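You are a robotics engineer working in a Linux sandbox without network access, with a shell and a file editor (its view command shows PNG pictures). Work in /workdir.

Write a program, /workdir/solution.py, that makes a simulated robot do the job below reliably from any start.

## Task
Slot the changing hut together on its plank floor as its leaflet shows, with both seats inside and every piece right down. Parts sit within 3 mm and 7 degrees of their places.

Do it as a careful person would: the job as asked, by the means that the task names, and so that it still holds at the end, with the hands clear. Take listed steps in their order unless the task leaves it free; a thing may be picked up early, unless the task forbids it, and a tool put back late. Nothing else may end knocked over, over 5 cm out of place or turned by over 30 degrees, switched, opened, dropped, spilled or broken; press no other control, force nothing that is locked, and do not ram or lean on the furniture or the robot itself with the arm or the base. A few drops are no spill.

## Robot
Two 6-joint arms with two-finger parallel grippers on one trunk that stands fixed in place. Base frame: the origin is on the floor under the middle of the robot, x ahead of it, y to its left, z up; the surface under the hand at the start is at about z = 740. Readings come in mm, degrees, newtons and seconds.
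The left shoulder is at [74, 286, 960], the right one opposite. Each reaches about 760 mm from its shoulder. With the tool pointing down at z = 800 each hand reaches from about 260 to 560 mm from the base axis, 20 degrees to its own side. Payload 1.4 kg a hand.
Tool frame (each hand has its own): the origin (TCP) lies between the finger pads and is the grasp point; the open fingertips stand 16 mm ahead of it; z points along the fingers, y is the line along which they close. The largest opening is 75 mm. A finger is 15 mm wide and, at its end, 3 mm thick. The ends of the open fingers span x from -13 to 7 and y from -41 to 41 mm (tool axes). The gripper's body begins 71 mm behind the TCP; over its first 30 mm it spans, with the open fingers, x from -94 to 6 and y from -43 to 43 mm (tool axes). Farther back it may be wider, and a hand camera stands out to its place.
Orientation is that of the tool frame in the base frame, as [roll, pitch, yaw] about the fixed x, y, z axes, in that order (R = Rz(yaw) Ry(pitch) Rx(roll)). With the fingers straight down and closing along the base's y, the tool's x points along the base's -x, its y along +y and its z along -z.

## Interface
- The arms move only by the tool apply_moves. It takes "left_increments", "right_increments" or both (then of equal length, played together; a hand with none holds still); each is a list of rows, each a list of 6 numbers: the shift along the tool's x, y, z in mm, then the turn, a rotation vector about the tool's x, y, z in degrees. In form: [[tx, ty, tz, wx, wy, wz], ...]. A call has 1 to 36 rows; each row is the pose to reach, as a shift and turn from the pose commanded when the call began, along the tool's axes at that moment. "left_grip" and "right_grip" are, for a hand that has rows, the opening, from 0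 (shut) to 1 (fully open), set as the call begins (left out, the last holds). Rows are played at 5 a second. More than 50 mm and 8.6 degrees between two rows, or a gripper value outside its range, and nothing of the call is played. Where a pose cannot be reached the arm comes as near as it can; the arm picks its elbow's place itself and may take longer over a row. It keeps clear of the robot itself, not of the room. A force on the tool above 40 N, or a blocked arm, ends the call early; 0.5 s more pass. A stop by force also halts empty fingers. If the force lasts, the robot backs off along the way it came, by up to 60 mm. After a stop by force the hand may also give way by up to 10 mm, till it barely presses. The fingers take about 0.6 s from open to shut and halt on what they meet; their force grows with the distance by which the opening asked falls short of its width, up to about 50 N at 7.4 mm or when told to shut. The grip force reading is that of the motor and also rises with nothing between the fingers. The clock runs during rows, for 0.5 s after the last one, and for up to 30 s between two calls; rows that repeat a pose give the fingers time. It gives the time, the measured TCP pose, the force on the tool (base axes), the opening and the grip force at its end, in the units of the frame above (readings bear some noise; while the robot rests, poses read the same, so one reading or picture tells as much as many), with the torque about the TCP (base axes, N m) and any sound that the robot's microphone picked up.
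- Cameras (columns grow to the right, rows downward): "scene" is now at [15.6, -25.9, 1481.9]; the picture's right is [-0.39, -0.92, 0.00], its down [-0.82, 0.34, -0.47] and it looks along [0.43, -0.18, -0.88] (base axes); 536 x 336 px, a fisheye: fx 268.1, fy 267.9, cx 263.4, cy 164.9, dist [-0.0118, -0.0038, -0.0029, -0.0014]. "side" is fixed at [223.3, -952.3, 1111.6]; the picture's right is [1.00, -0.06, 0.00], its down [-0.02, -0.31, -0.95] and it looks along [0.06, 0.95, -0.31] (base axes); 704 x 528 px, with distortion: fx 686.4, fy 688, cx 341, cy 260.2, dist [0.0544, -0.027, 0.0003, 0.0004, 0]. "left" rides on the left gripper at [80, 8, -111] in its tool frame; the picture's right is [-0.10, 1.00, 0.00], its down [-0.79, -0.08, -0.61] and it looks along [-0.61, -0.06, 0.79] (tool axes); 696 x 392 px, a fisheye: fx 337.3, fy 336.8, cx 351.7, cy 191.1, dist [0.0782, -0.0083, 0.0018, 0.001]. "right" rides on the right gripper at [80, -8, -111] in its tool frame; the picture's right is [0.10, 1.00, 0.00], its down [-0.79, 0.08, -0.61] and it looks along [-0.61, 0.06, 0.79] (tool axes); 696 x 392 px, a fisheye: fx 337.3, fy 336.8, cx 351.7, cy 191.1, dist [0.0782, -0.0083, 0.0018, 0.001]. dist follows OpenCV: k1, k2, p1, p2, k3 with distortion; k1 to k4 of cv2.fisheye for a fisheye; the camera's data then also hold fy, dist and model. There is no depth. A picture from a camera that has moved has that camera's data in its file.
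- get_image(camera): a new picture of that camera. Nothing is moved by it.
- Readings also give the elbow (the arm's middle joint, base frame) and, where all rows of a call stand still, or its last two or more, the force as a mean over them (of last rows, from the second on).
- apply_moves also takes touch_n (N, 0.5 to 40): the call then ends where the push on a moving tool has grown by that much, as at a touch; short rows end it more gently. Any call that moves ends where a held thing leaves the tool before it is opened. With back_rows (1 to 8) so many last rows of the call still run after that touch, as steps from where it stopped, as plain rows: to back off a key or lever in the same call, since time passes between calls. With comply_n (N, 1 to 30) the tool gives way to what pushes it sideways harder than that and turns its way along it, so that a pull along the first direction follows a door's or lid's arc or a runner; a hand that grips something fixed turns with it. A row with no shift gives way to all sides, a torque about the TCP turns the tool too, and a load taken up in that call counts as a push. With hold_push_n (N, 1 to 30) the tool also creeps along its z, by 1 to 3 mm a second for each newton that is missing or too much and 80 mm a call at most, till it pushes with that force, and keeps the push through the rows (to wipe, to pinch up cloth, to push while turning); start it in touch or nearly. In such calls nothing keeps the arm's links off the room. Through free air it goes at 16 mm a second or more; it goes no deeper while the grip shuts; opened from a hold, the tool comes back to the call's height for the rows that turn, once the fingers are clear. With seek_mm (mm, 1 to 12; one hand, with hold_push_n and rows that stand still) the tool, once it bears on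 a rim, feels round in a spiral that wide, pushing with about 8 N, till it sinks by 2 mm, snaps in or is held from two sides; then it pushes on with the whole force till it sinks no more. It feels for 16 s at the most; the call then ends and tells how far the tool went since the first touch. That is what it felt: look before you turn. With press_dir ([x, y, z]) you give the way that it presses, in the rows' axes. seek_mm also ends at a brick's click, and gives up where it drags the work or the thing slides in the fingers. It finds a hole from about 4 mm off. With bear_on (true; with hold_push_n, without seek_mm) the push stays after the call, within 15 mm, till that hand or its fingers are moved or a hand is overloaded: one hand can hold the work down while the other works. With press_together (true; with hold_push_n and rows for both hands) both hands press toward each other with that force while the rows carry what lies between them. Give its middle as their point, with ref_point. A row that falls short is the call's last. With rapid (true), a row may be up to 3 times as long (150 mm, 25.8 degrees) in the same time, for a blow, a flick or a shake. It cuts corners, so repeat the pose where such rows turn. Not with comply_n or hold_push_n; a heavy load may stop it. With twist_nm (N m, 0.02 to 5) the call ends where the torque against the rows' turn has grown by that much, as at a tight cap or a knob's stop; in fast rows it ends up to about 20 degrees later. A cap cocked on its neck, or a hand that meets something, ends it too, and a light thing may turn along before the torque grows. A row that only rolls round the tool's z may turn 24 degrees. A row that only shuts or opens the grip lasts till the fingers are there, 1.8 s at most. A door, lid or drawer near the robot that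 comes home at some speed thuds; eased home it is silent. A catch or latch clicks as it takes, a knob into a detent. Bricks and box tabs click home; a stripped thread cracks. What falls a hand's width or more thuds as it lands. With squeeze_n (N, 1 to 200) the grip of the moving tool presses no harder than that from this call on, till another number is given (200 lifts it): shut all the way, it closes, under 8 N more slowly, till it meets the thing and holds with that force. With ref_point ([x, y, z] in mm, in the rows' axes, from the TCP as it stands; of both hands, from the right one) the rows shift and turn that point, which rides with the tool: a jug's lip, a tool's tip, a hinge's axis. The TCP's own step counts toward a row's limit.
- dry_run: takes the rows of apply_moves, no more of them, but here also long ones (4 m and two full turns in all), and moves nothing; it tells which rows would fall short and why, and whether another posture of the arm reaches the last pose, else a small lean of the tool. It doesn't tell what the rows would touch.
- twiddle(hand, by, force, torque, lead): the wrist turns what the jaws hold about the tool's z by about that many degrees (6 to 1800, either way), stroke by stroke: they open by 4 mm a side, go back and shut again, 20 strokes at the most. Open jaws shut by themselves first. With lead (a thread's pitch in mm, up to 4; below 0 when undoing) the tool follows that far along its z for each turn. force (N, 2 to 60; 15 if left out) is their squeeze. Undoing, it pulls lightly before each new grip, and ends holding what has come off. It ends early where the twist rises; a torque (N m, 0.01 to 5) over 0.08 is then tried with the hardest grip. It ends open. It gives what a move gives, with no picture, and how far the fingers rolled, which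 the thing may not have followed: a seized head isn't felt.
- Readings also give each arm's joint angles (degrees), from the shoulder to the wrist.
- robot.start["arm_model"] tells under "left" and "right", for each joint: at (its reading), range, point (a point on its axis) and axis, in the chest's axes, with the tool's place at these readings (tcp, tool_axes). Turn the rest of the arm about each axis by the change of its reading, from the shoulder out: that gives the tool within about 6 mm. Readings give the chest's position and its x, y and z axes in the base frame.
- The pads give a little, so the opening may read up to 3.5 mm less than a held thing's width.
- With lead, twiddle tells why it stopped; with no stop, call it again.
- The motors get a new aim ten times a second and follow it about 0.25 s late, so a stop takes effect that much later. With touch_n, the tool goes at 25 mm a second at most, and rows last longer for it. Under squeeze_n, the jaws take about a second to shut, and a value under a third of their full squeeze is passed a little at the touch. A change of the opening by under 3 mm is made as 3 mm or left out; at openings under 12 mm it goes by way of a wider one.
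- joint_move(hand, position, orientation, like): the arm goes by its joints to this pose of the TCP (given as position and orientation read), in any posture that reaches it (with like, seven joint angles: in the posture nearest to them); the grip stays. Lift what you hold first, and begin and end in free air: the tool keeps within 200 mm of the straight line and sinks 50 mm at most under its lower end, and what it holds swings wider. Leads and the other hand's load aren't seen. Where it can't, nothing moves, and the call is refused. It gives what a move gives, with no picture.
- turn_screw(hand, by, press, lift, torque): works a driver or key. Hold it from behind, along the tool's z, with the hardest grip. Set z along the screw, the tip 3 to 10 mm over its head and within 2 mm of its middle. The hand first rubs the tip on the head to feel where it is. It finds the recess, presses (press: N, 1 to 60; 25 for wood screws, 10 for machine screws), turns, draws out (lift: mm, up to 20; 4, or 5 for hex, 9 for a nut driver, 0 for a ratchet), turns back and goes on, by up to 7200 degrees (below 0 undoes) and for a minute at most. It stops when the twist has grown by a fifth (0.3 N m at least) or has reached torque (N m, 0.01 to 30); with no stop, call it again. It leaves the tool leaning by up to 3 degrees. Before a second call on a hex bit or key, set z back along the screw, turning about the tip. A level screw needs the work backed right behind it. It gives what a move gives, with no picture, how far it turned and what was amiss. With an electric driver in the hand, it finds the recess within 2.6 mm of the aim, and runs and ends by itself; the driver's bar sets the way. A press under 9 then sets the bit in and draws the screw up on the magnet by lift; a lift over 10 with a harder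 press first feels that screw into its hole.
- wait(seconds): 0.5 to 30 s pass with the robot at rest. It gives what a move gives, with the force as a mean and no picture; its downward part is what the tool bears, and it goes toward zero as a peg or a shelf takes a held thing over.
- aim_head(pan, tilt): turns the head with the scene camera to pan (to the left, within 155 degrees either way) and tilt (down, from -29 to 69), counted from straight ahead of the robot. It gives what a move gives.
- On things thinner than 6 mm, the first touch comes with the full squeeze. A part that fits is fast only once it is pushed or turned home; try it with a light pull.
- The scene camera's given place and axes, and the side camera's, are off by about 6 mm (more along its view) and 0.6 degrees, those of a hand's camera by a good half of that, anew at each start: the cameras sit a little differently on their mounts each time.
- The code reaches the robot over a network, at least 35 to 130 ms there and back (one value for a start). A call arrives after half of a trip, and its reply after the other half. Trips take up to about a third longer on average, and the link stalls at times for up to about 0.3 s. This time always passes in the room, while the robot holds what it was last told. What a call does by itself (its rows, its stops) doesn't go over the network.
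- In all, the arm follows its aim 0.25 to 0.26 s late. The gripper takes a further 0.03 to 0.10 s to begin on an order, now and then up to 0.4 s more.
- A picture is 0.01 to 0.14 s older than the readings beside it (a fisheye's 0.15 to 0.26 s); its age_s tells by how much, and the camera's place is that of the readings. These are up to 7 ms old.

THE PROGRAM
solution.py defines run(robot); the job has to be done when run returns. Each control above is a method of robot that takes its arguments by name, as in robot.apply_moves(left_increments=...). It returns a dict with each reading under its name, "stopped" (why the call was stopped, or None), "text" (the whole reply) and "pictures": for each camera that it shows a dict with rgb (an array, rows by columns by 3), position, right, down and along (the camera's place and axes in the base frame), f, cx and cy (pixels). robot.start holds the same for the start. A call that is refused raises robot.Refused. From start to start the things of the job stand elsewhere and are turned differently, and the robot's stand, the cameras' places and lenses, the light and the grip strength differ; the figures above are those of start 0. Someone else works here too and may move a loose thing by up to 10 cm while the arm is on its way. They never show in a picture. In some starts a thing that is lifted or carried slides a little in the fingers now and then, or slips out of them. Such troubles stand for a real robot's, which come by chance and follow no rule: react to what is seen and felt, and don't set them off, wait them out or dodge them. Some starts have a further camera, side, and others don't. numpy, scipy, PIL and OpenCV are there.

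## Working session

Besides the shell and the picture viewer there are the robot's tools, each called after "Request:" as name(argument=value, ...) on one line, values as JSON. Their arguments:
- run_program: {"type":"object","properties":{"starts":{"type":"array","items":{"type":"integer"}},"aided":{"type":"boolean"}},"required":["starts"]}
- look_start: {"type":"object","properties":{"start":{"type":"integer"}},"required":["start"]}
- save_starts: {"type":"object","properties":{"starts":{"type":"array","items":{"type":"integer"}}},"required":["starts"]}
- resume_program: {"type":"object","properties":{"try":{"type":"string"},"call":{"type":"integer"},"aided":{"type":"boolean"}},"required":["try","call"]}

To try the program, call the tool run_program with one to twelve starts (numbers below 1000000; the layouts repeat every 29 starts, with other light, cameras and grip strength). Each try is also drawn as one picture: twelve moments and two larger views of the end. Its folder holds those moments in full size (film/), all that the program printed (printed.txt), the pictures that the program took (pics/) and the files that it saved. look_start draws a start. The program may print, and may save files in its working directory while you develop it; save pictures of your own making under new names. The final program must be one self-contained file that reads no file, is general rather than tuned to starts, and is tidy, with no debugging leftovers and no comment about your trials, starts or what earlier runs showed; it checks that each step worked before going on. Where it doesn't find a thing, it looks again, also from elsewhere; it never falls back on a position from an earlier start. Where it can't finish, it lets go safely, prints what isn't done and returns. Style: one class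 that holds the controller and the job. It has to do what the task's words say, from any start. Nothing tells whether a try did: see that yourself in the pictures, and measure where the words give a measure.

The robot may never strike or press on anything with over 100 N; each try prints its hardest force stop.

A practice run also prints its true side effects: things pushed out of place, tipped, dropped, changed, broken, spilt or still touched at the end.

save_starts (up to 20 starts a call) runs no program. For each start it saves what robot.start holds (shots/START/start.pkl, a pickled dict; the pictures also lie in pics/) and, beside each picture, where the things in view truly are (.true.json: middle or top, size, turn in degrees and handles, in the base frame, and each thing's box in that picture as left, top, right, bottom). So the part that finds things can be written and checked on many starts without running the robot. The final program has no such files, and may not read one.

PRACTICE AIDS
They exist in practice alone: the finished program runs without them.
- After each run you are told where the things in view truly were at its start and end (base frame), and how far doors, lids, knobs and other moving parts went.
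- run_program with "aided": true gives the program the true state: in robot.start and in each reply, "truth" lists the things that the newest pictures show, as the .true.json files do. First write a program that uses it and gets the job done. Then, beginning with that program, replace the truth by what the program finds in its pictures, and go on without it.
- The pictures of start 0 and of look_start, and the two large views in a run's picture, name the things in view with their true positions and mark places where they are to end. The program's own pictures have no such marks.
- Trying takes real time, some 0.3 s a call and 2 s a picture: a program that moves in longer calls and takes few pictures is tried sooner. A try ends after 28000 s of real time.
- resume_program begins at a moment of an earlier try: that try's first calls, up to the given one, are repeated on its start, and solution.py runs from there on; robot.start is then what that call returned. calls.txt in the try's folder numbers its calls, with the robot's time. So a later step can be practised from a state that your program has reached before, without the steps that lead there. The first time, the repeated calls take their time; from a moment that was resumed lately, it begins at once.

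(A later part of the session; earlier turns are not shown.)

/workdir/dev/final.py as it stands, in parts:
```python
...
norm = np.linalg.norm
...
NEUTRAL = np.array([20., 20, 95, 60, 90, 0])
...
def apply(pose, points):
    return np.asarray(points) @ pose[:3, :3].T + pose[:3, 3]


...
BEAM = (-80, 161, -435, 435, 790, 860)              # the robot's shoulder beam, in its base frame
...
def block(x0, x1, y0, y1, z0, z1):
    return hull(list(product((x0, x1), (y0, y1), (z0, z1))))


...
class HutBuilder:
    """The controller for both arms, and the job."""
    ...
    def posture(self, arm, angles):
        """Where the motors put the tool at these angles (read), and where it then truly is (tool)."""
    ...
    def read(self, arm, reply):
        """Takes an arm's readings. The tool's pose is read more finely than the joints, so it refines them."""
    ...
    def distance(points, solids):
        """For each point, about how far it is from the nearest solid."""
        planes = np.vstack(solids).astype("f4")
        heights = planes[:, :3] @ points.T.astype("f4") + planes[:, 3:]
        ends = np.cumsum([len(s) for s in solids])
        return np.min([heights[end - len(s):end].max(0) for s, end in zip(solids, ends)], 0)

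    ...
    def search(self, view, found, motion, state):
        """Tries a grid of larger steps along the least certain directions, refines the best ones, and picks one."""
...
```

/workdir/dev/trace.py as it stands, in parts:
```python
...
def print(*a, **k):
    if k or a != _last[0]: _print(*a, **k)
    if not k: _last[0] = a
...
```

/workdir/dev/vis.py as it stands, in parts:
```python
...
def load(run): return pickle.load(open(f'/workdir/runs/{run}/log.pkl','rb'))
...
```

```bash
cd /workdir; cat > /tmp/a.py <<'E'
import re,pickle
exec(open('/workdir/dev/final.py').read())
np.set_printoptions(precision=0, suppress=True, linewidth=200, floatmode="fixed")
D=pickle.load(open('/workdir/runs/015_start0/out.pkl','rb')); S=pickle.load(open('/workdir/shots/0/start.pkl','rb'))
b=HutBuilder(Record(start=S)); b.base=np.eye(4)
from collections import Counter
C=Counter(); ev=[]
for i,o in enumerate(D['out']):
    m=re.search(r'\(row (\d+): ([^;]*); short by ([\d.]+) mm and ([\d.]+)',o['text'])
    C[(i//110>0)+(i>=200),m and m[2]]+=1
    if m: ev.append((i,int(m[1]),m[2],float(m[3]),float(m[4])))
E
cat /tmp/a.py > /tmp/b.py; cat >> /tmp/b.py <<'E'
print(C)
hand=np.vstack([p+(0,s*37.5,0) for s,p in b.finger_skin.items()]+[b.palm_skin])
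for i,row,why,mm,dg in ev:
    if 'body' not in why or row<10 or i>=110: continue
    o=D['out'][i]; arm=b.arms[o['arm']=='right']; p=b.posture(arm,o['path'][row-1]); P=apply(p.read,hand)
    k=np.hypot(P[:,0],P[:,1]).argmin()
    yaw,pi,r=Rotation.from_matrix(p.read[:3,:3]@np.diag([-1,1,-1])).as_euler('ZYX',degrees=True)
    print(i,mm,p.read[:3,3],round(yaw),round(-pi),'near',P[k],round(np.hypot(*P[k,:2])),'w',p.points[3],p.points[4],'e',p.points[2],'beam',b.distance(P,[block(*BEAM)]).min().round())
E
python3 /tmp/b.py | head -70
```

```text
Counter({(2, 'the arm would meet the other arm'): 193, (1, "the arm would meet the robot's body"): 89, (0, None): 84, (0, "the arm would meet the robot's body"): 26, (2, None): 17, (1, 'joint 6 at its end (1 is at the shoulder)'): 1})
0 3.0 [101.  72. 914.] 37 40 near [ -5.   2. 943.] 5 w [  43.   -3. 1136.] [  39.   64. 1085.] e [  56. -240. 1221.] beam 37.0
1 4.0 [ 68. -78. 975.] 20 31 near [  13.  -31. 1023.] 34 w [  23.  -98. 1214.] [  15.  -53. 1143.] e [  68. -346. 1215.] beam 97.0
3 5.0 [ 162. -260.  949.] 78 15 near [ 117. -174. 1032.] 209 w [ 151. -265. 1194.] [ 198. -247. 1126.] e [ -82. -355. 1160.] beam 71.0
10 7.0 [  92. -201.  935.] 10 -13 near [  89. -139.  996.] 165 w [ 180. -178. 1160.] [ 198. -160. 1081.] e [   6. -355. 1206.] beam 59.0
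11 10.0 [ 158. -266.  952.] -45 10 near [  82. -163. 1071.] 182 w [ 159. -279. 1197.] [ 205. -269. 1128.] e [ -86. -331. 1163.] beam 75.0
16 8.0 [130.  31. 942.] -2 44 near [   4.    8. 1092.] 9 w [  46.   42. 1166.] [  45.   75. 1089.] e [  56. -205. 1213.] beam 66.0
17 4.0 [ 43.  -3. 967.] 93 21 near [ -0.  -0. 970.] 0 w [  46.  -48. 1207.] [  42.   16. 1152.] e [  60. -299. 1223.] beam 90.0
24 8.0 [  98. -234.  903.] 13 -19 near [  97. -171.  962.] 196 w [ 208. -200. 1117.] [ 221. -191. 1034.] e [  15. -330. 1213.] beam 26.0
29 11.0 [ 58.  30. 989.] 49 42 near [  -2.    3. 1076.] 4 w [  13.  -64. 1207.] [  -1.    5. 1161.] e [  62. -311. 1222.] beam 113.0
31 3.0 [ 128. -199.  935.] -26 19 near [  10. -115. 1031.] 115 w [ 117. -192. 1181.] [ 135. -157. 1107.] e [  -1. -416. 1177.] beam 58.0
36 9.0 [ 89.  95. 972.] 31 22 near [  -7.   12. 1051.] 14 w [  71.   69. 1215.] [  72.  123. 1151.] e [  63. -183. 1205.] beam 95.0
51 5.0 [  97. -211.  953.] 61 3 near [  88. -102. 1018.] 134 w [ 113. -183. 1195.] [ 131. -144. 1123.] e [   9. -412. 1182.] beam 77.0
54 10.0 [110.   8. 995.] -16 25 near [  -7.   14. 1055.] 16 w [  78.   14. 1238.] [  80.   49. 1162.] e [  64. -237. 1220.] beam 117.0
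55 7.0 [  86. -179.  932.] 4 25 near [  51. -119.  985.] 130 w [  56. -182. 1176.] [  55. -142. 1103.] e [  64. -434. 1174.] beam 55.0
58 8.0 [ 156. -275.  915.] 52 13 near [ 155. -175.  995.] 234 w [ 147. -273. 1160.] [ 197. -258. 1094.] e [ -94. -347. 1152.] beam 38.0
59 5.0 [ 165. -226.  894.] 103 8 near [  86. -157.  967.] 179 w [ 157. -209. 1138.] [ 189. -178. 1067.] e [ -23. -379. 1187.] beam 17.0
67 9.0 [ 65. -17. 955.] 122 -14 near [  -0.   -0. 1036.] 0 w [  20.   71. 1178.] [  18.   92. 1097.] e [  47. -179. 1204.] beam 78.0
76 4.0 [ 145. -206.  914.] 115 6 near [  67. -146.  984.] 161 w [ 131. -185. 1158.] [ 154. -148. 1086.] e [  -1. -398. 1187.] beam 38.0
84 13.0 [107.  17. 963.] -2 19 near [  -2.   -0. 1035.] 2 w [  93.   17. 1208.] [  98.   58. 1135.] e [  67. -233. 1220.] beam 85.0
85 9.0 [ 65. -66. 987.] 28 33 near [  11.  -23. 1041.] 26 w [  19. -102. 1223.] [   8.  -51. 1157.] e [  70. -349. 1215.] beam 110.0
89 7.0 [ 141. -121.  947.] 69 33 near [  99.  -55. 1048.] 113 w [ 103. -206. 1173.] [ 133. -140. 1132.] e [  -2. -435. 1163.] beam 70.0
90 6.0 [ 130. -200.  884.] 15 39 near [  73. -151.  928.] 168 w [  63. -235. 1113.] [  65. -180. 1050.] e [  52. -487. 1123.] beam 7.0
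91 3.0 [ 118. -130.  972.] 66 35 near [  78.  -64. 1075.] 101 w [  80. -222. 1195.] [  98. -150. 1156.] e [  19. -462. 1146.] beam 95.0
94 6.0 [ 155. -322.  922.] -11 -12 near [  81. -285. 1045.] 296 w [ 247. -340. 1147.] [ 269. -345. 1067.] e [   9. -289. 1214.] beam 45.0
95 10.0 [ 107. -193.  934.] 46 7 near [ 108. -102. 1004.] 149 w [ 118. -185. 1178.] [ 140. -142. 1109.] e [   5. -410. 1182.] beam 57.0
96 7.0 [  82. -112.  895.] 92 22 near [ 19. -48. 973.] 52 w [  78. -159. 1135.] [  87.  -96. 1081.] e [  46. -403. 1193.] beam 18.0
```

```bash
cd /workdir; cat /tmp/a.py > /tmp/b.py; cat >> /tmp/b.py <<'E'
hand=np.vstack([p+(0,s*37.5,0) for s,p in b.finger_skin.items()]+[b.palm_skin])
def seg(P,a,c):
    d=c-a; t=np.clip((P-a)@d/(d@d),0,1); return norm(P-a-t[:,None]*d,axis=1)
def feats(arm,q):
    p=b.posture(arm,q); P=apply(p.read,hand)
    sh=seg(P,np.array([74,-286,860.]),np.array([74,-286,960.])); ma=seg(P,np.array([-60,0,860.]),np.array([-60,0,1500.])); be=b.distance(P,[block(*BEAM)]); up=seg(P,p.points[1],p.points[2])
    return p,P,[(x.min(),hand[x.argmin()]) for x in (sh,ma,be,up)]
print(b.posture(b.arms[1],NEUTRAL).points)
for i,row,why,mm,dg in ev:
    if 'body' not in why or row<10 or i>=110: continue
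    o=D['out'][i]; arm=b.arms[o['arm']=='right']; p,P,f=feats(arm,o['path'][row-1])
    print(i,mm,p.read[:3,3],' '.join(f'{n} {d:.0f}{h}' for n,(d,h) in zip(('sh','mast','beam','up'),f) if d<110))
F=[]
for i,o in enumerate(D['out'][:200]):
    e=[x for x in ev if x[0]==i]; n=e[0][1]-1 if e else 36
    if n>9: F.append([min(feats(b.arms[1],q)[2][k][0] for q in o['path'][max(n-12,0):n:2]+[o['path'][n-1]]) for k in range(4)])
print(np.sort(np.array(F),0)[:8].T)
E
python3 /tmp/b.py | head -70
```

```text
[[  60. -300.  919.]
 [  79. -293.  960.]
 [ 164. -262. 1208.]
 [ 396. -178. 1159.]
 [ 439. -162. 1089.]
 [ 405. -175. 1050.]]
0 3.0 [101.  72. 914.] mast 17[ 104.   22. -138.] beam 37[ 6. 38. 16.]
1 4.0 [ 68. -78. 975.] mast 79[  6.  62. -61.] beam 97[ 6. 38. 16.]
3 5.0 [ 162. -260.  949.] sh 44[  6.  55. -33.] beam 71[ 6. 38. 16.] up 45[  6.  55. -33.]
10 7.0 [  92. -201.  935.] sh 44[  6. -52. -28.] beam 59[ -4. -38.  16.] up 44[  6. -52. -28.]
11 10.0 [ 158. -266.  952.] sh 45[  6. -50. -24.] beam 75[  6. -38.  16.] up 38[  6. -50. -24.]
16 8.0 [130.  31. 942.] mast 25[ 104.  -22. -138.] beam 66[ 6. 38. 16.]
17 4.0 [ 43.  -3. 967.] mast 41[-33.  62. -61.] beam 90[ 6. 38. 16.]
24 8.0 [  98. -234.  903.] sh 25[  6. -41.  15.] beam 26[ -4. -38.  16.] up 34[  87.  -22. -104.]
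29 11.0 [ 58.  30. 989.] mast 39[ -49.   30. -205.]
31 3.0 [ 128. -199.  935.] sh 47[  2. -59. -44.] beam 58[ 6. 38. 16.] up 45[  6. -59. -44.]
36 9.0 [ 89.  95. 972.] mast 29[ 104.   -7. -138.] beam 95[  6. -38.  16.]
51 5.0 [  97. -211.  953.] sh 74[  6. -39.  -8.] beam 77[ 6. 38. 16.] up 22[ 104.  -17. -104.]
54 10.0 [110.   8. 995.] mast 28[ 104.  -22. -138.]
55 7.0 [  86. -179.  932.] sh 48[  6. -61. -48.] beam 55[  6. -38.  16.] up 42[  6. -61. -48.]
58 8.0 [ 156. -275.  915.] sh 42[  6.  56. -56.] beam 38[ 6. 38. 16.] up 45[  6.  48. -56.]
59 5.0 [ 165. -226.  894.] sh 47[  6.  62. -61.] beam 17[ 6. 38. 16.] up 47[  6.  62. -61.]
67 9.0 [ 65. -17. 955.] mast 36[-67.  62. -61.] beam 78[ -4. -38.  16.]
76 4.0 [ 145. -206.  914.] sh 49[  6.  61. -52.] beam 38[ 6. 38. 16.] up 48[  6.  61. -52.]
84 13.0 [107.  17. 963.] mast 23[ 104.  -22. -138.] beam 85[ 6. 38. 16.]
85 9.0 [ 65. -66. 987.] mast 68[  6.  62. -61.]
89 7.0 [ 141. -121.  947.] sh 39[ 104.    7. -104.] beam 70[ 6. 38. 16.] up 37[ 104.    7. -104.]
90 6.0 [ 130. -200.  884.] sh 28[  6. -52. -80.] beam 7[  6. -38.  16.] up 37[ -4. -47. -90.]
91 3.0 [ 118. -130.  972.] sh 42[ 104.  -22. -104.] beam 95[ 6. 38. 16.] up 37[ 104.  -17. -104.]
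94 6.0 [ 155. -322.  922.] sh 79[ 6. 38. 16.] beam 45[-4. 38. 16.] up 21[ 104.    7. -104.]
95 10.0 [ 107. -193.  934.] sh 69[  87.  -22. -104.] beam 57[ 6. 38. 16.] up 26[ 104.  -22. -104.]
96 7.0 [  82. -112.  895.] sh 34[ 104.   17. -127.] mast 92[-94.  62. -61.] beam 18[ 6. 38. 16.] up 28[ 104.   22. -119.]
[[16. 19. 32. 33. 33. 34. 38. 39.]
 [21. 28. 32. 33. 34. 38. 39. 39.]
 [-4. -3. -2. -1. -1. -0. -0. -0.]
 [26. 27. 28. 33. 34. 34. 36. 37.]]
```

```bash
cd /workdir; cat /tmp/a.py > /tmp/b.py; cat >> /tmp/b.py <<'E'
hand=np.vstack([p+(0,s*37.5,0) for s,p in b.finger_skin.items()]+[b.palm_skin])
def seg(P,a,c):
    d=c-a; t=np.clip((P-a)@d/(d@d),0,1); return norm(P-a-t[:,None]*d,axis=1)
R=[]
for i,row,why,mm,dg in ev:
    if 'body' not in why or row<10 or not 110<=i<200: continue
    o=D['out'][i]; arm=b.arms[1]; p=b.posture(arm,o['path'][row-1]); P=apply(p.read,hand); d=b.distance(P,[block(*BEAM)])
    up=seg(P,p.points[1],p.points[2]); sh=seg(P,np.array([74,-286,860.]),np.array([74,-286,960.]))
    R.append((round(d.min()+mm),hand[d.argmin()].round().tolist(),P[d.argmin()].round().tolist(),round(up.min()),round(sh.min())))
R.sort(reverse=True); print([r[0] for r in R]); 
for r in R[:14]: print(r)
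print('arm-arm')
from scipy.spatial import cKDTree
def cloud(arm,q):
    p=b.posture(arm,q); return dict(h=apply(p.read,hand),f=np.linspace(p.points[2],p.points[3],14),w=np.linspace(p.points[3],p.points[4],6),u=np.linspace(p.points[1],p.points[2],14)),p
rows=[]
for i,row,why,mm,dg in ev:
    if 'other' not in why or row<10: continue
    o=D['out'][i]; A,p=cloud(b.arms[0],o['path'][row-1]); B,_=cloud(b.arms[1],o['other'])
    d={k+l:cKDTree(B[l]).query(A[k])[0].min()+mm for k in 'hfw' for l in 'hfw'}
    rows.append([d['hh'],min(d['hf'],d['fh']),min(d['hw'],d['wh']),d['ff'],min(d['fw'],d['wf']),d['ww']])
rows=np.array(rows); print(len(rows),'mins',rows.min(0),np.percentile(rows,5,axis=0))
for hh,r in ((10,45),(20,50),(30,50),(20,60),(30,55),(40,60)):
    c=(rows-np.array([hh,r+hh/2,r+hh/2,2*r,2*r,2*r])).min(1); print(hh,r,np.percentile(c,[0,10,50,90,97,100]))
c=(rows-np.array([20,60,60,100,100,100])).min(1); print(rows[np.argsort(-c)[:12]])
E
python3 /tmp/b.py | head -70
```

```text
[30, 19, 16, 12, 10, 7, 6, 6, 6, 6, 6, 5, 5, 5, 5, 5, 5, 5, 5, 5, 5, 5, 5, 5, 5, 5, 5, 5, 5, 5, 5, 4, 4, 4, 4, 4, 4, 4, 4, 4, 4, 4, 4, 4, 4, 4, 4, 4, 4, 4, 4, 4, 4, 4, 4, 4, 4, 4, 4, 4, 4, 4, 4, 3, 3, 3, 3, 3, 3, 3, 3, 3, 3, 3, 3, 3, 3, 3, 3, 3, 2, 2, 2, 2, 2, 1, 1, 0, -2]
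(30, [6.0, -62.0, -61.0], [185.0, -408.0, 865.0], 31, 37)
(19, [6.0, -41.0, 15.0], [175.0, -364.0, 789.0], 38, 44)
(16, [6.0, 61.0, -48.0], [173.0, -182.0, 847.0], 38, 34)
(12, [104.0, 22.0, -104.0], [81.0, -199.0, 865.0], 78, 45)
(10, [6.0, -62.0, -61.0], [162.0, -358.0, 837.0], 57, 13)
(7, [104.0, 22.0, -104.0], [96.0, -220.0, 863.0], 71, 29)
(6, [6.0, 62.0, -61.0], [160.0, -182.0, 853.0], 129, 124)
(6, [6.0, 42.0, -1.0], [157.0, -68.0, 798.0], 142, 144)
(6, [6.0, -27.0, -61.0], [163.0, -437.0, 855.0], 76, 82)
(6, [-39.0, -62.0, -60.0], [157.0, -432.0, 822.0], 175, 158)
(6, [-43.0, -62.0, -60.0], [158.0, -432.0, 793.0], 177, 168)
(5, [6.0, 62.0, -61.0], [162.0, -81.0, 828.0], 159, 152)
(5, [6.0, 62.0, -61.0], [160.0, -161.0, 829.0], 123, 142)
(5, [6.0, 62.0, -61.0], [160.0, -193.0, 846.0], 126, 123)
arm-arm
193 mins [  4.  32.  31. 117.  83.  88.] [  5.  54.  35. 143.  93.  93.]
10 45 [-19. -11.  -1.   5.  20.  49.]
20 50 [-29. -21. -11.  -5.  10.  39.]
30 50 [-34. -26. -20. -11.   2.  34.]
20 60 [-39. -32. -22. -10.  -6.  29.]
30 55 [-39. -31. -21. -15.   0.  29.]
40 60 [-49. -41. -31. -25. -10.  19.]
[[121.  99. 152. 290. 208. 255.]
 [ 98. 137. 213. 172. 133. 259.]
 [ 75.  98. 134. 198. 128. 205.]
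 [ 84.  81. 138. 192. 113. 170.]
 [ 32.  94.  83. 177. 111. 112.]
 [ 31.  90.  90. 183. 114. 114.]
 [ 49. 106. 172. 173. 110. 216.]
 [ 55. 126.  65. 224. 187. 176.]
 [ 46. 137.  64. 251. 228. 197.]
 [ 24.  71.  79. 184. 107. 113.]
 [ 22.  71. 138. 179. 104. 180.]
 [ 41.  84. 103. 176. 101. 124.]]
```

```bash
cd /workdir; awk '/PLAN.*flag/{f=1} f' runs/014_start49/trace.txt | head -24 | cut -c1-260; echo; awk '/PLAN.*flag/{f=1} f' runs/014_start31/trace.txt | head -16 | cut -c1-260
```

```text
[  880|1720] PLAN c347 flag left final=True cost 2.0 w6 from [-55.0 292.7  23.4] y90 p46 r0 to [ 30.0   0.0 152.0] y-90 p50 r0 (0.4s)
[  882|1722]   route right -> [-161.0 -307.2  279.9] y-20 p26 r2 top 280 (0.1s)
[  887|1724]   route left -> [-54.9 249.6  65.1] y80 p40 r4 top 285 (0.1s)
[  891|1728]   look#296 c351 l 0.76/279 [-0.1  0.3  0.5  0.0  0.3 -0.3] | 0.98/46 moved [ 0.0 -0.3  0.2 -0.2  0.1 -0.0] togoal [-290.0  -84.7 -128.3   -6.4   -0.3  179.9]
[  896|1731]     glide c353 e93 off [-2.1  0.3 -1.5] F [-4.1  1.9 -0.5]
[  900|1734]     shake c354 e92 off [-2.2  0.7 -3.7] F [ 0.6  1.2 -1.4]
[  904|1737]     shake c355 e92 off [ 0.2 -0.1 -1.0] F [ 0.9 -0.4 -0.8]
[  905|1739]   shut c356 gap 4.8
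[  907|1743]     glide c357 e92 off [-0.2  0.9 -0.8] F [-2.1  0.9 -0.2] togoal [-291.2  -84.9 -105.1   -9.4    1.5  177.4]
[  907|1743]   route left -> [ 29.9   0.3 182.1] y-90 p46 r0 top 200 (0.4s)
[  918|1759]   vantage [-62.6 -44.1 240.9] y30 p40 r0 (1.6s)
[  924|1771]   look#307 c363 r 0.73/210 [-1.7  1.2  0.9 -0.1  0.0 -0.1] l 0.98/134 [ 5.1 -6.2 -3.7 -0.6 -0.1  0.5] | 0.87/69 inhand [-2.8  0.0  0.4  0.3  2.9 -0.2] togoal [-7.3 -5.1 30.2  0.4  2.9  0.5]
[  927|1774]     glide c364 e33 off [-2.1  0.7  8.3] F [-9.7  5.3 -1.4] togoal [-0.9 -1.8 26.3  0.4  0.2  0.0]
[  933|1795]     shake c365 e42 off [ 2.7  0.6 -1.5] F [ 1.3 -0.5  0.3] togoal [-0.7  2.9 -5.5  0.4  0.1  0.0]
[  933|1799]   look#310 c367 r 0.75/205 [-1.7 -2.6  1.4 -0.4  0.2 -0.1] l 0.97/86 [-0.3  1.0  0.2 -0.3 -0.3 -0.0] | 0.53/38 inhand [-3.8 -0.1  0.9  0.2 -1.1 -0.3] togoal [ 3.6  3.7 -3.0  0.2 -1.3  0.3]
[  938|1812]     glide c369 e46 off [ 0.5 -0.8 -3.4] F [ 4.9 -2.2  0.9]
[  938|1814]   look#313 c371 r 0.78/210 [ 1.4  1.4 -0.2  0.1 -0.2  0.1] l 0.98/124 [-0.9  0.0  0.4  0.2  0.1  0.2] | 0.06/89 moved [0.0 0.0 0.0 0.0 0.0 0.0] togoal [ 3.8  3.7 -2.9  0.2 -1.3  0.3]
[  943|1817] TROUBLE <run_path>.Trouble: it does not sit right
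[  943|1818] PLAN c372 flag right final=True cost 1.3 w6 from [ 33.6  -2.9 149.0] y90 p39 r-0 to [ 30.0   0.0 152.0] y90 p40 r0 (0.2s)
[  945|1819]   route left -> [-161.5  469.2  286.2] y22 p30 r-2 top 291 (0.0s)
[  951|1823]   route right -> [ 33.7 -40.4 195.9] y90 p39 r-0 top 280 (0.1s)
[  956|1828]   look#318 c376 r 0.87/235 [-0.4  0.5 -0.4  0.1  0.1 -0.1] | 0.25/57 moved [0.0 0.0 0.0 0.0 0.0 0.0] togoal [ 3.8  3.7 -2.9  0.2 -1.3  0.3]
[  961|1831]     glide c378 e67 off [-0.6  0.6 -0.8] F [4.0 0.3 1.1]
[  962|1832]   shut c379 gap 0.0

[ 1210|2262] PLAN c480 flag left final=True cost 0.7 w6 from [-55.0 292.7  23.4] y90 p26 r0 to [ 30.0   0.0 152.0] y-90 p30 r-0 (0.3s)
[ 1212|2263]   route right -> [-109.3 -303.7  272.9] y-24 p22 r2 top 273 (0.0s)
[ 1217|2267]   route left -> [-55.0 266.4  77.3] y88 p25 r1 top 282 (0.1s)
[ 1222|2271]   look#413 c484 l 0.90/475 [ 0.6 -1.4 -1.0  0.1  0.0 -0.2] | 0.84/43 moved [-0.0 -0.2  0.1 -0.2 -0.0  0.0] togoal [-290.0  -84.8 -128.4    6.3    0.2 -179.9]
[ 1227|2274]     glide c486 e116 off [-3.2  0.7 -0.9] F [-2.2  1.7  0.1]
[ 1231|2277]     shake c487 e116 off [-0.1 -0.6 -1.1] F [ 0.1 -1.0  0.9]
[ 1232|2281]   shut c488 gap 4.6
[ 1234|2286]     glide c489 e114 off [-1.7  0.0 -2.1] F [ 1.6 -0.5 -0.9] togoal [-290.1  -86.6 -106.5   -6.0    0.2  179.9]
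[ 1234|2286]   route left -> [ 29.6   1.1 180.8] y-90 p31 r1 top 209 (0.4s)
[ 1245|2302]   vantage [-133.2  -69.6  252.8] y-20 p40 r-0 (1.6s)
[ 1252|2314]   look#423 c495 r 0.93/352 [-0.2  0.5  1.3  0.2  0.2 -0.2] l 1.00/273 [ 0.8 -2.0 -1.4 -0.4  0.2  0.0] | 0.75/52 inhand [-2.9  0.1 -0.6 -0.1  3.2  0.1] togoal [-3.6 -2.4 28.4  0.7  3.3  0.5]
[ 1255|2318]     glide c496 e40 off [-0.4  0.3 -5.3] F [ 6.2 -3.4  1.8] togoal [-0.7 -0.5 12.7 -0.2  0.6  0.1]
[ 1260|2343]     shake c497 e47 off [-1.1 -0.4  3.5] F [ 6.0 -4.2  3.4] togoal [ 0.6 -1.1 -0.5  0.1 -0.3 -0.2]
[ 1260|2347]   look#426 c499 r 0.92/346 [-0.8 -1.2  0.1 -0.2  0.0  0.0] l 0.99/237 [-1.2  0.2  0.1 -0.1 -0.0  0.1] | 0.65/37 inhand [ 1.8  0.2 -1.4 -0.1  3.0  0.2] togoal [-2.5 -0.5  0.1  0.4  2.7 -0.2]
[ 1266|2360]     glide c501 e45 off [ 0.2 -0.5 -3.5] F [-0.2  0.4  0.0]
[ 1266|2363]   look#429 c503 r 0.95/346 [ 0.4 -0.1  0.2 -0.0 -0.1  0.0] l 1.00/222 [-0.0 -0.9  0.4  0.0  0.1 -0.0] | 0.99/76 moved [ 2.1 -0.6 -1.1  1.6  2.7 -0.4] togoal [-0.5 -0.7 -1.0  2.0  5.3 -0.6]
```

```bash
cd /workdir; python3 dev/vis.py 014_start49 307r 307l 310r 310l -d
```

```text
(no output)
```

View /tmp/v.png

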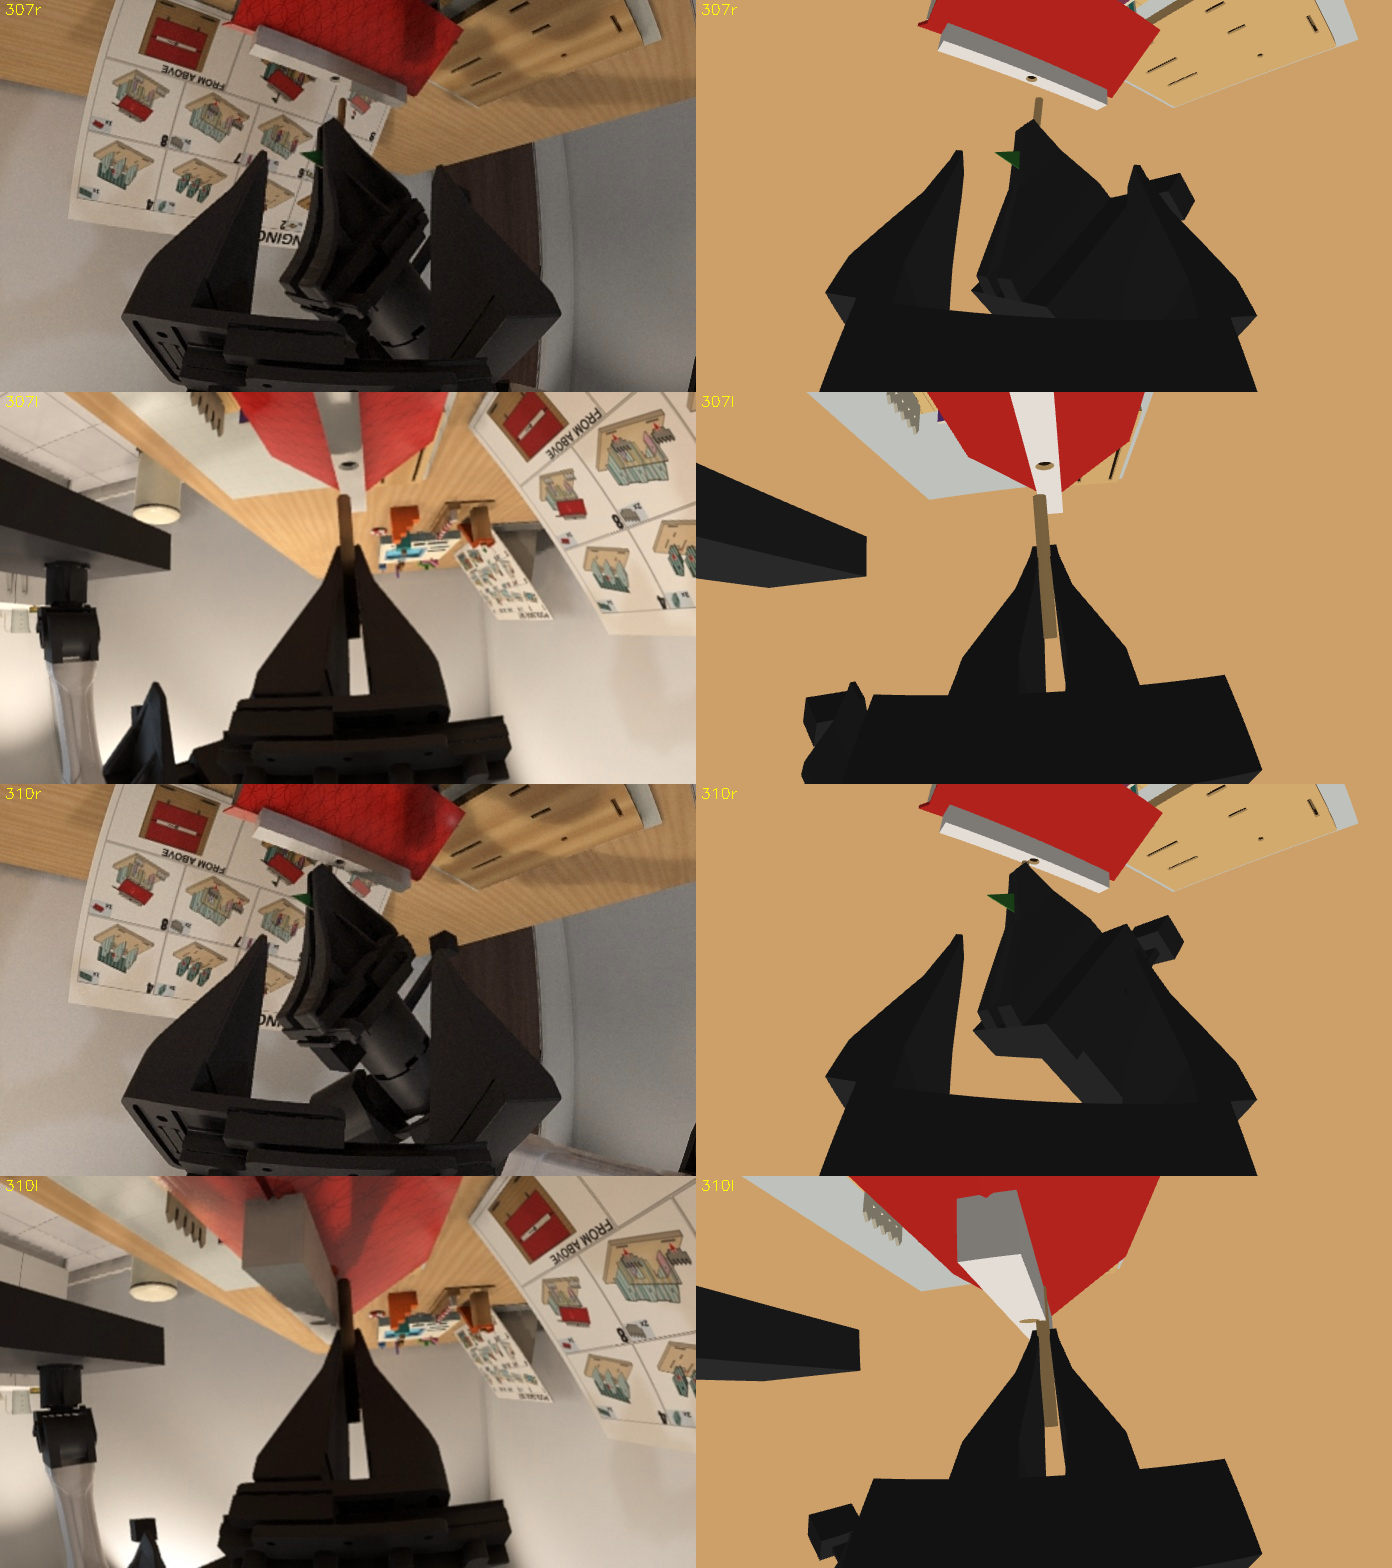

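```bash
cd /workdir; awk '/PLAN.*plain/{f=1} f' runs/014_start32/trace.txt | cut -c1-230 | grep -v "route\|vantage" | sed -n '1,8p;20,44p'; ls runs/014_start31 | head -20
```

```text
[  325| 558] PLAN c128 plain wall right final=True cost 2.8 w3 from [ 115.0 -265.0   53.0] y90 p40 r0 to [ 70.0 -20.0  66.0] y90 p40 r0 (12.1s)
[  346| 573]   look#113 c132 r 0.70/225 [ 8.0 11.2  7.5 -2.9 -0.0  1.1] | 0.54/285 moved [ 0.1 -1.1  0.2  0.2  0.5 -1.7] togoal [-244.9  -46.1  -12.8    0.2    0.5   -1.7]
[  352| 580]     glide c134 e27 off [ -5.4   0.1 -13.8] F [ 9.7 -1.4 -1.6]
[  356| 588]     shake c135 e27 off [ -6.1   1.8 -14.6] F [ 8.1 -2.3 -1.3]
[  360| 595]     shake c136 e27 off [ 0.4 -0.1 -4.3] F [ 2.3  0.0 -0.6]
[  362| 599]   shut c137 gap 3.4
[  364| 606]     glide c138 e28 off [ -3.9  -0.8 -19.2] F [-6.1  1.1 -5.6] togoal [-247.3  -40.6   -8.7   -5.4    2.5   -2.1]
[  376| 634]   look#123 c143 l 0.93/606 [-3.0  0.1  2.2 -0.6 -0.1 -0.6] r 0.94/309 [-7.5 -2.5  1.5  0.7 -0.0 -1.7] | 0.64/532 inhand [ 5.9  0.0 -0.3 -0.1  3.1 -0.3] togoal [ -1.2  -5.9 106.0  -6.4   1.0  -0.8]
[  421| 791]     glide c161 e27 off [ 2.7  2.3 16.4] F [-9.7 -2.3  0.3]
[  421| 794]   look#137 c163 l 0.97/535 [ 0.1 -0.2  0.0 -0.0 -0.0 -0.0] r 0.95/288 [ 3.8  4.3  7.6 -0.7  0.3  0.4] | 0.90/258 moved [ 2.4 -3.1  2.0 -0.6  0.6  1.2] togoal [ 1.1  2.6 -0.2  1.8  0.1  0.5]
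[  427| 798] DONE plain wall 102
[  427| 811] PLAN c164 doorway wall right final=True cost 2.5 w3 from [  68.0 -275.0   53.0] y90 p30 r0 to [-10.0 -30.0  66.0] y90 p30 r0 (13.6s)
[  443| 822]   look#141 c167 r 0.90/424 [-6.8 -7.4  2.3  0.7 -0.0 -0.9] | 0.86/333 moved [-0.1 -0.1  0.0 -0.1 -0.0  0.0] togoal [-245.1  -78.1  -13.0   -0.1   -0.0    0.0]
[  448| 828]     glide c169 e41 off [ 6.8 -9.5 22.0] F [-6.3 -1.3  4.7]
[  452| 838]     shake c170 e41 off [ 9.3 -8.9 22.4] F [ 0.7 -2.4  6.1]
[  456| 847]     shake c171 e39 off [ 12.9 -11.1  28.4] F [-6.9 -1.1  6.3]
[  460| 857]     shake c172 e39 off [ 16.6 -13.2  34.6] F [ 7.8 -4.7 11.6]
[  464| 867]     shake c173 e39 off [ 19.9 -14.5  39.9] F [-0.1 -2.8 11.5]
[  468| 877]     shake c174 e40 off [ 22.7 -16.1  45.5] F [ 0.9 -4.2 11.9]
[  470| 880]   shut c175 gap 0.0
[  475| 888]     glide c177 e27 off [26.5 -2.0 -3.8] F [ 5.3  0.3 -1.2]
[  475| 888] TROUBLE <run_path>.Trouble: the fingers missed it
[  475| 900] PLAN c177 doorway wall right final=True cost 2.3 w3 from [  68.0 -285.1   53.0] y90 p20 r-0 to [-10.0 -40.0  66.0] y90 p20 r0 (12.0s)
[  487| 908]   look#154 c180 r 0.99/435 [ 2.3 -4.2 -3.1  0.5  0.1  0.1] | 0.81/185 moved [ 0.3 -0.3  0.2 -3.6  0.5  0.1] togoal [-244.8  -78.4  -12.8   -3.7    0.5    0.1]
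[  492| 914]     glide c182 e57 off [ 9.1 -7.3 24.8] F [-6.1 -0.6  5.5]
[  496| 923]     shake c183 e57 off [11.0 -7.2 24.5] F [-5.2 -0.8  6.6]
[  500| 931]     shake c184 e56 off [14.9 -9.1 31.2] F [-5.4 -0.6  8.6]
[  504| 940]     shake c185 e55 off [ 19.4 -10.9  37.8] F [ 5.4 -1.7 11.3]
[  508| 950]     shake c186 e57 off [ 22.6 -12.8  43.6] F [-3.1 -1.7 10.7]
[  512| 960]     shake c187 e57 off [ 26.3 -14.6  49.6] F [-7.1 -1.0 12.0]
[  514| 964]   shut c188 gap 0.0
[  518| 973]     glide c190 e49 off [ 2.1 -2.5 12.9] F [0.7 1.5 2.7]
[  518| 973] TROUBLE <run_path>.Trouble: the fingers missed it
calls.txt
film
film.png
log.pkl
pics
printed.txt
solution.py
trace.txt
```

```bash
cd /workdir; for s in 31 49 41; do awk '/PLAN.*roof/{f=1} /PLAN.*flag/{f=0} f' runs/014_start$s/trace.txt | grep -v "route\|vantage" | sed 's/^\[[^]]*\]//; s/ [lr]?* [01]\.[0-9]*\/[0-9]* \[[^]]*\]//g' | cut -c1-170 | head -17; echo; done; tail -3 runs/014_start31/calls.txt | cut -c1-200; ls runs/014_start31/film | head -30
```

```text
 PLAN c455 roof right final=True cost 0.0 w14 from [ -38.5 -245.0   45.6] y-90 p10 r-0 to [ 30.0   0.0 127.0] y90 p10 r-0 (0.1s)
   look#391 c459 | 0.98/262 moved [-0.2 -0.5 -0.3  0.1 -0.2 -0.1] togoal [245.2 -68.1 -81.7   0.4   0.4 180.0]
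     glide c461 e123 off [ 0.9 -0.4 -1.4] F [ 2.4 -0.1 -0.2]
     shake c462 e123 off [ 0.9 -0.0 -1.8] F [-0.4  0.2 -0.7]
     shake c463 e123 off [-0.5  0.3 -1.7] F [ 1.5 -0.6 -1.5]
   shut c464 gap 13.4
     glide c465 e121 off [-0.6  0.4 -2.9] F [ 2.0 -0.3 -1.0] togoal [244.8 -69.3 -60.6   0.4   1.2 180.0]
   look#402 c471 | 0.79/513 inhand [-0.1  0.4 -0.3 -0.1 -0.0  0.4] togoal [ 2.6 -1.9 31.9 -0.3 -0.5 -1.1]
     glide c472 e67 off [ 0.3 -0.0 -3.4] F [ 0.1  0.3 -0.2] togoal [ 0.3 -0.1 20.6 -0.4 -0.3  0.1]
     shake c473 e71 off [ 0.6  0.3 -0.5] F [3.9 2.6 3.8] togoal [-0.1  0.5  0.5 -0.2 -0.2 -0.0]
   look#405 c475 | 0.81/508 inhand [-0.2  0.0  0.1  0.1 -0.1  0.0] togoal [-0.5 -0.5  1.0  0.0 -0.0 -0.2]
     glide c477 e62 off [-0.1 -0.4 -3.3] F [3.1 1.1 0.6]
   look#408 c479 | 0.81/508 moved [ 1.1 -0.3 -0.6  0.7 -0.0  0.1] togoal [ 1.0 -0.8  0.3  0.7 -0.0 -0.2]
 DONE roof 68

 PLAN c319 roof right final=True cost 1.3 w14 from [ -38.6 -245.1   45.8] y-90 p-10 r-0 to [ 30.0   0.0 127.0] y-90 p-10 r0 (0.7s)
   look#272 c323 | 0.97/275 moved [-0.2 -0.3 -0.3 -0.1 -0.3  0.0] togoal [-245.2   68.4  -81.5   -0.0   -0.4    0.1]
     glide c325 e104 off [-3.0 -1.0 -2.7] F [-0.2  0.3  0.9]
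     shake c326 e104 off [-1.7  0.1 -1.9] F [-1.0  0.5 -0.2]
     shake c327 e104 off [-2.8  1.5 -3.4] F [-1.1  0.0 -1.2]
     shake c328 e103 off [-0.7  0.8 -1.1] F [ 0.8 -0.9 -0.4]
   shut c329 gap 13.7
     glide c330 e102 off [-1.5 -0.4 -3.4] F [ 1.3 -0.6 -0.2] togoal [-245.5   70.1  -60.9    0.2   -0.4   -0.2]
   look#283 c335 | 0.76/471 inhand [ 1.0 -0.1  0.4  0.1 -0.2  0.2] togoal [ 4.5  5.7 34.1  0.3 -0.4  0.2]
     glide c336 e61 off [-2.4  0.4 -3.7] F [-1.3 -0.3 -1.6] togoal [ 0.2  3.0 20.3  0.5  0.2  0.1]
     shake c337 e65 off [-1.5 -0.3 -0.4] F [0.3 0.1 0.0] togoal [-0.2  1.8  0.6  0.3 -0.1 -0.1]
   look#286 c339 | 0.76/485 inhand [-1.2 -0.0 -0.1 -0.1  0.2  0.0] togoal [-1.3  1.2  1.3  0.1  0.1 -0.0]
     shake c340 e67 off [-1.6  0.7  6.0] F [-5.0 -1.4  1.3] togoal [ 1.0  1.2  0.0 -0.3 -0.3  0.0]
   look#288 c342 | 0.78/490 inhand [-0.1  0.0  0.0 -0.0  0.0 -0.0] togoal [ 1.1  1.1  0.3 -0.4 -0.3  0.1]
     glide c344 e55 off [-0.2  0.1 -2.5] F [ 1.4  0.4 -0.2]
   look#291 c346 | 0.78/506 moved [-0.4 -0.2 -0.0 -0.1  0.1  0.1] togoal [ 1.2  1.1  0.2 -0.5 -0.2  0.4]
 DONE roof 72

 PLAN c462 roof right final=True cost 2.0 w14 from [ -37.9 -245.3   44.8] y90 p-20 r0 to [ 30.0   0.0 127.0] y-90 p-20 r0 (0.9s)
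   look#401 c466 | 0.95/295 moved [-1.2  0.1  0.3 -0.6 -0.2  0.0] togoal [ 246.3  -68.2  -82.0   -0.7    0.6 -179.9]
     glide c468 e102 off [-1.3  0.6 -0.0] F [-1.5 -0.3  0.0]
   shut c469 gap 13.7
     glide c470 e100 off [-0.6  0.2 -2.3] F [-0.9  0.4 -0.6] togoal [ 246.1  -69.0  -60.3   -0.6    0.3 -180.0]
   look#410 c476 | 0.76/515 inhand [ 0.0 -0.1  0.4  0.1  0.9  0.1] togoal [ 1.9 -5.0 30.6  0.2 -0.2 -0.2]
     glide c477 e63 off [-2.2 -0.8 -5.0] F [-6.2 -2.4 -1.9] togoal [ 1.4 -2.8 19.0 -0.6 -0.6  0.2]
     shake c478 e67 off [-1.1  1.1  0.1] F [3.3 1.0 0.9] togoal [-1.3 -1.2  1.1 -0.1  0.2  0.1]
   look#413 c480 | 0.79/525 inhand [ 0.1 -0.0 -0.2 -0.0  0.0  0.0] togoal [-1.7 -0.6  1.9 -0.1  0.3  0.2]
     shake c481 e67 off [-0.9  1.3  7.3] F [-2.0 -1.6  1.1] togoal [-1.9 -0.9  1.3 -0.0  0.5  0.0]
   look#415 c483 | 0.78/532 inhand [-0.1  0.0  0.0  0.0  0.0 -0.0] togoal [-2.4 -1.2  1.6  0.0  0.6  0.1]
     shake c484 e67 off [-1.0  2.9  7.5] F [ 0.1 -0.5  2.8] togoal [-3.6 -0.8  1.5  0.2  0.6  0.1]
   look#417 c486 | 0.77/522 inhand [-0.0  0.0  0.0  0.0  0.1  0.0] togoal [-3.6 -1.0  1.5  0.1  0.7  0.0]
     shake c487 e68 off [-1.4  2.6 10.4] F [2.3 1.2 3.7] togoal [-3.5 -1.1  1.4  0.3  0.8 -0.0]
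   look#419 c489 | 0.79/523 inhand [ 0.1 -0.0 -0.1  0.0 -0.1  0.0] togoal [-3.3 -1.1  1.6  0.3  0.7  0.0]
     shake c490 e68 off [-0.7  2.7 13.5] F [3.7 1.0 4.8] togoal [-3.6 -0.4  1.5  0.3  0.8  0.0]
   look#421 c492 | 0.78/526 inhand [ 0.0  0.0  0.1  0.0 -0.0  0.0] togoal [-3.9 -0.9  1.7  0.3  0.8 -0.0]

638 1544.9 s get_image
639 1550.5 s apply_moves
640 1556.0 s apply_moves
00_0s.png
01_42s.png
02_101s.png
03_148s.png
04_257s.png
05_358s.png
06_557s.png
07_769s.png
08_954s.png
09_1117s.png
10_1382s.png
11_1556s.png
```

```bash
cd /workdir; python3 dev/vis.py 014_start31 4l 7r; python3 - <<'E'
import pickle,numpy as np
S=pickle.load(open('/workdir/shots/0/start.pkl','rb'))
for n in('left','right'): print(S['arm_model'][n]['range'])
E
grep -h "inhand" runs/014_*/trace.txt | sed 's/.*inhand \[//; s/\].*//' | awk '{m=sqrt($1*$1+$3*$3); if (m>4.5|| $5>4 || $5<-4) print}' | head -20
```

```text
[[-148.0, 173.0], [-88.0, 118.0], [0.0, 0.0], [2.0, 175.0], [-88.0, 88.0], [2.0, 178.0], [-118.0, 118.0]]
[[-148.0, 173.0], [-88.0, 118.0], [0.0, 0.0], [2.0, 175.0], [-88.0, 88.0], [2.0, 178.0], [-118.0, 118.0]]
 5.9  0.0 -0.3 -0.1  3.1 -0.3
 6.1 -0.4  9.6  0.5  0.3  0.2
 4.7  0.6  0.4 -0.7  0.1  0.7
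 0.9 -0.2  2.7  0.5  4.7 -0.1
 4.1 -0.0 -3.4 -0.3 -0.2 -0.3
 5.0  0.1 -3.3  0.3 -0.2 -0.8
```

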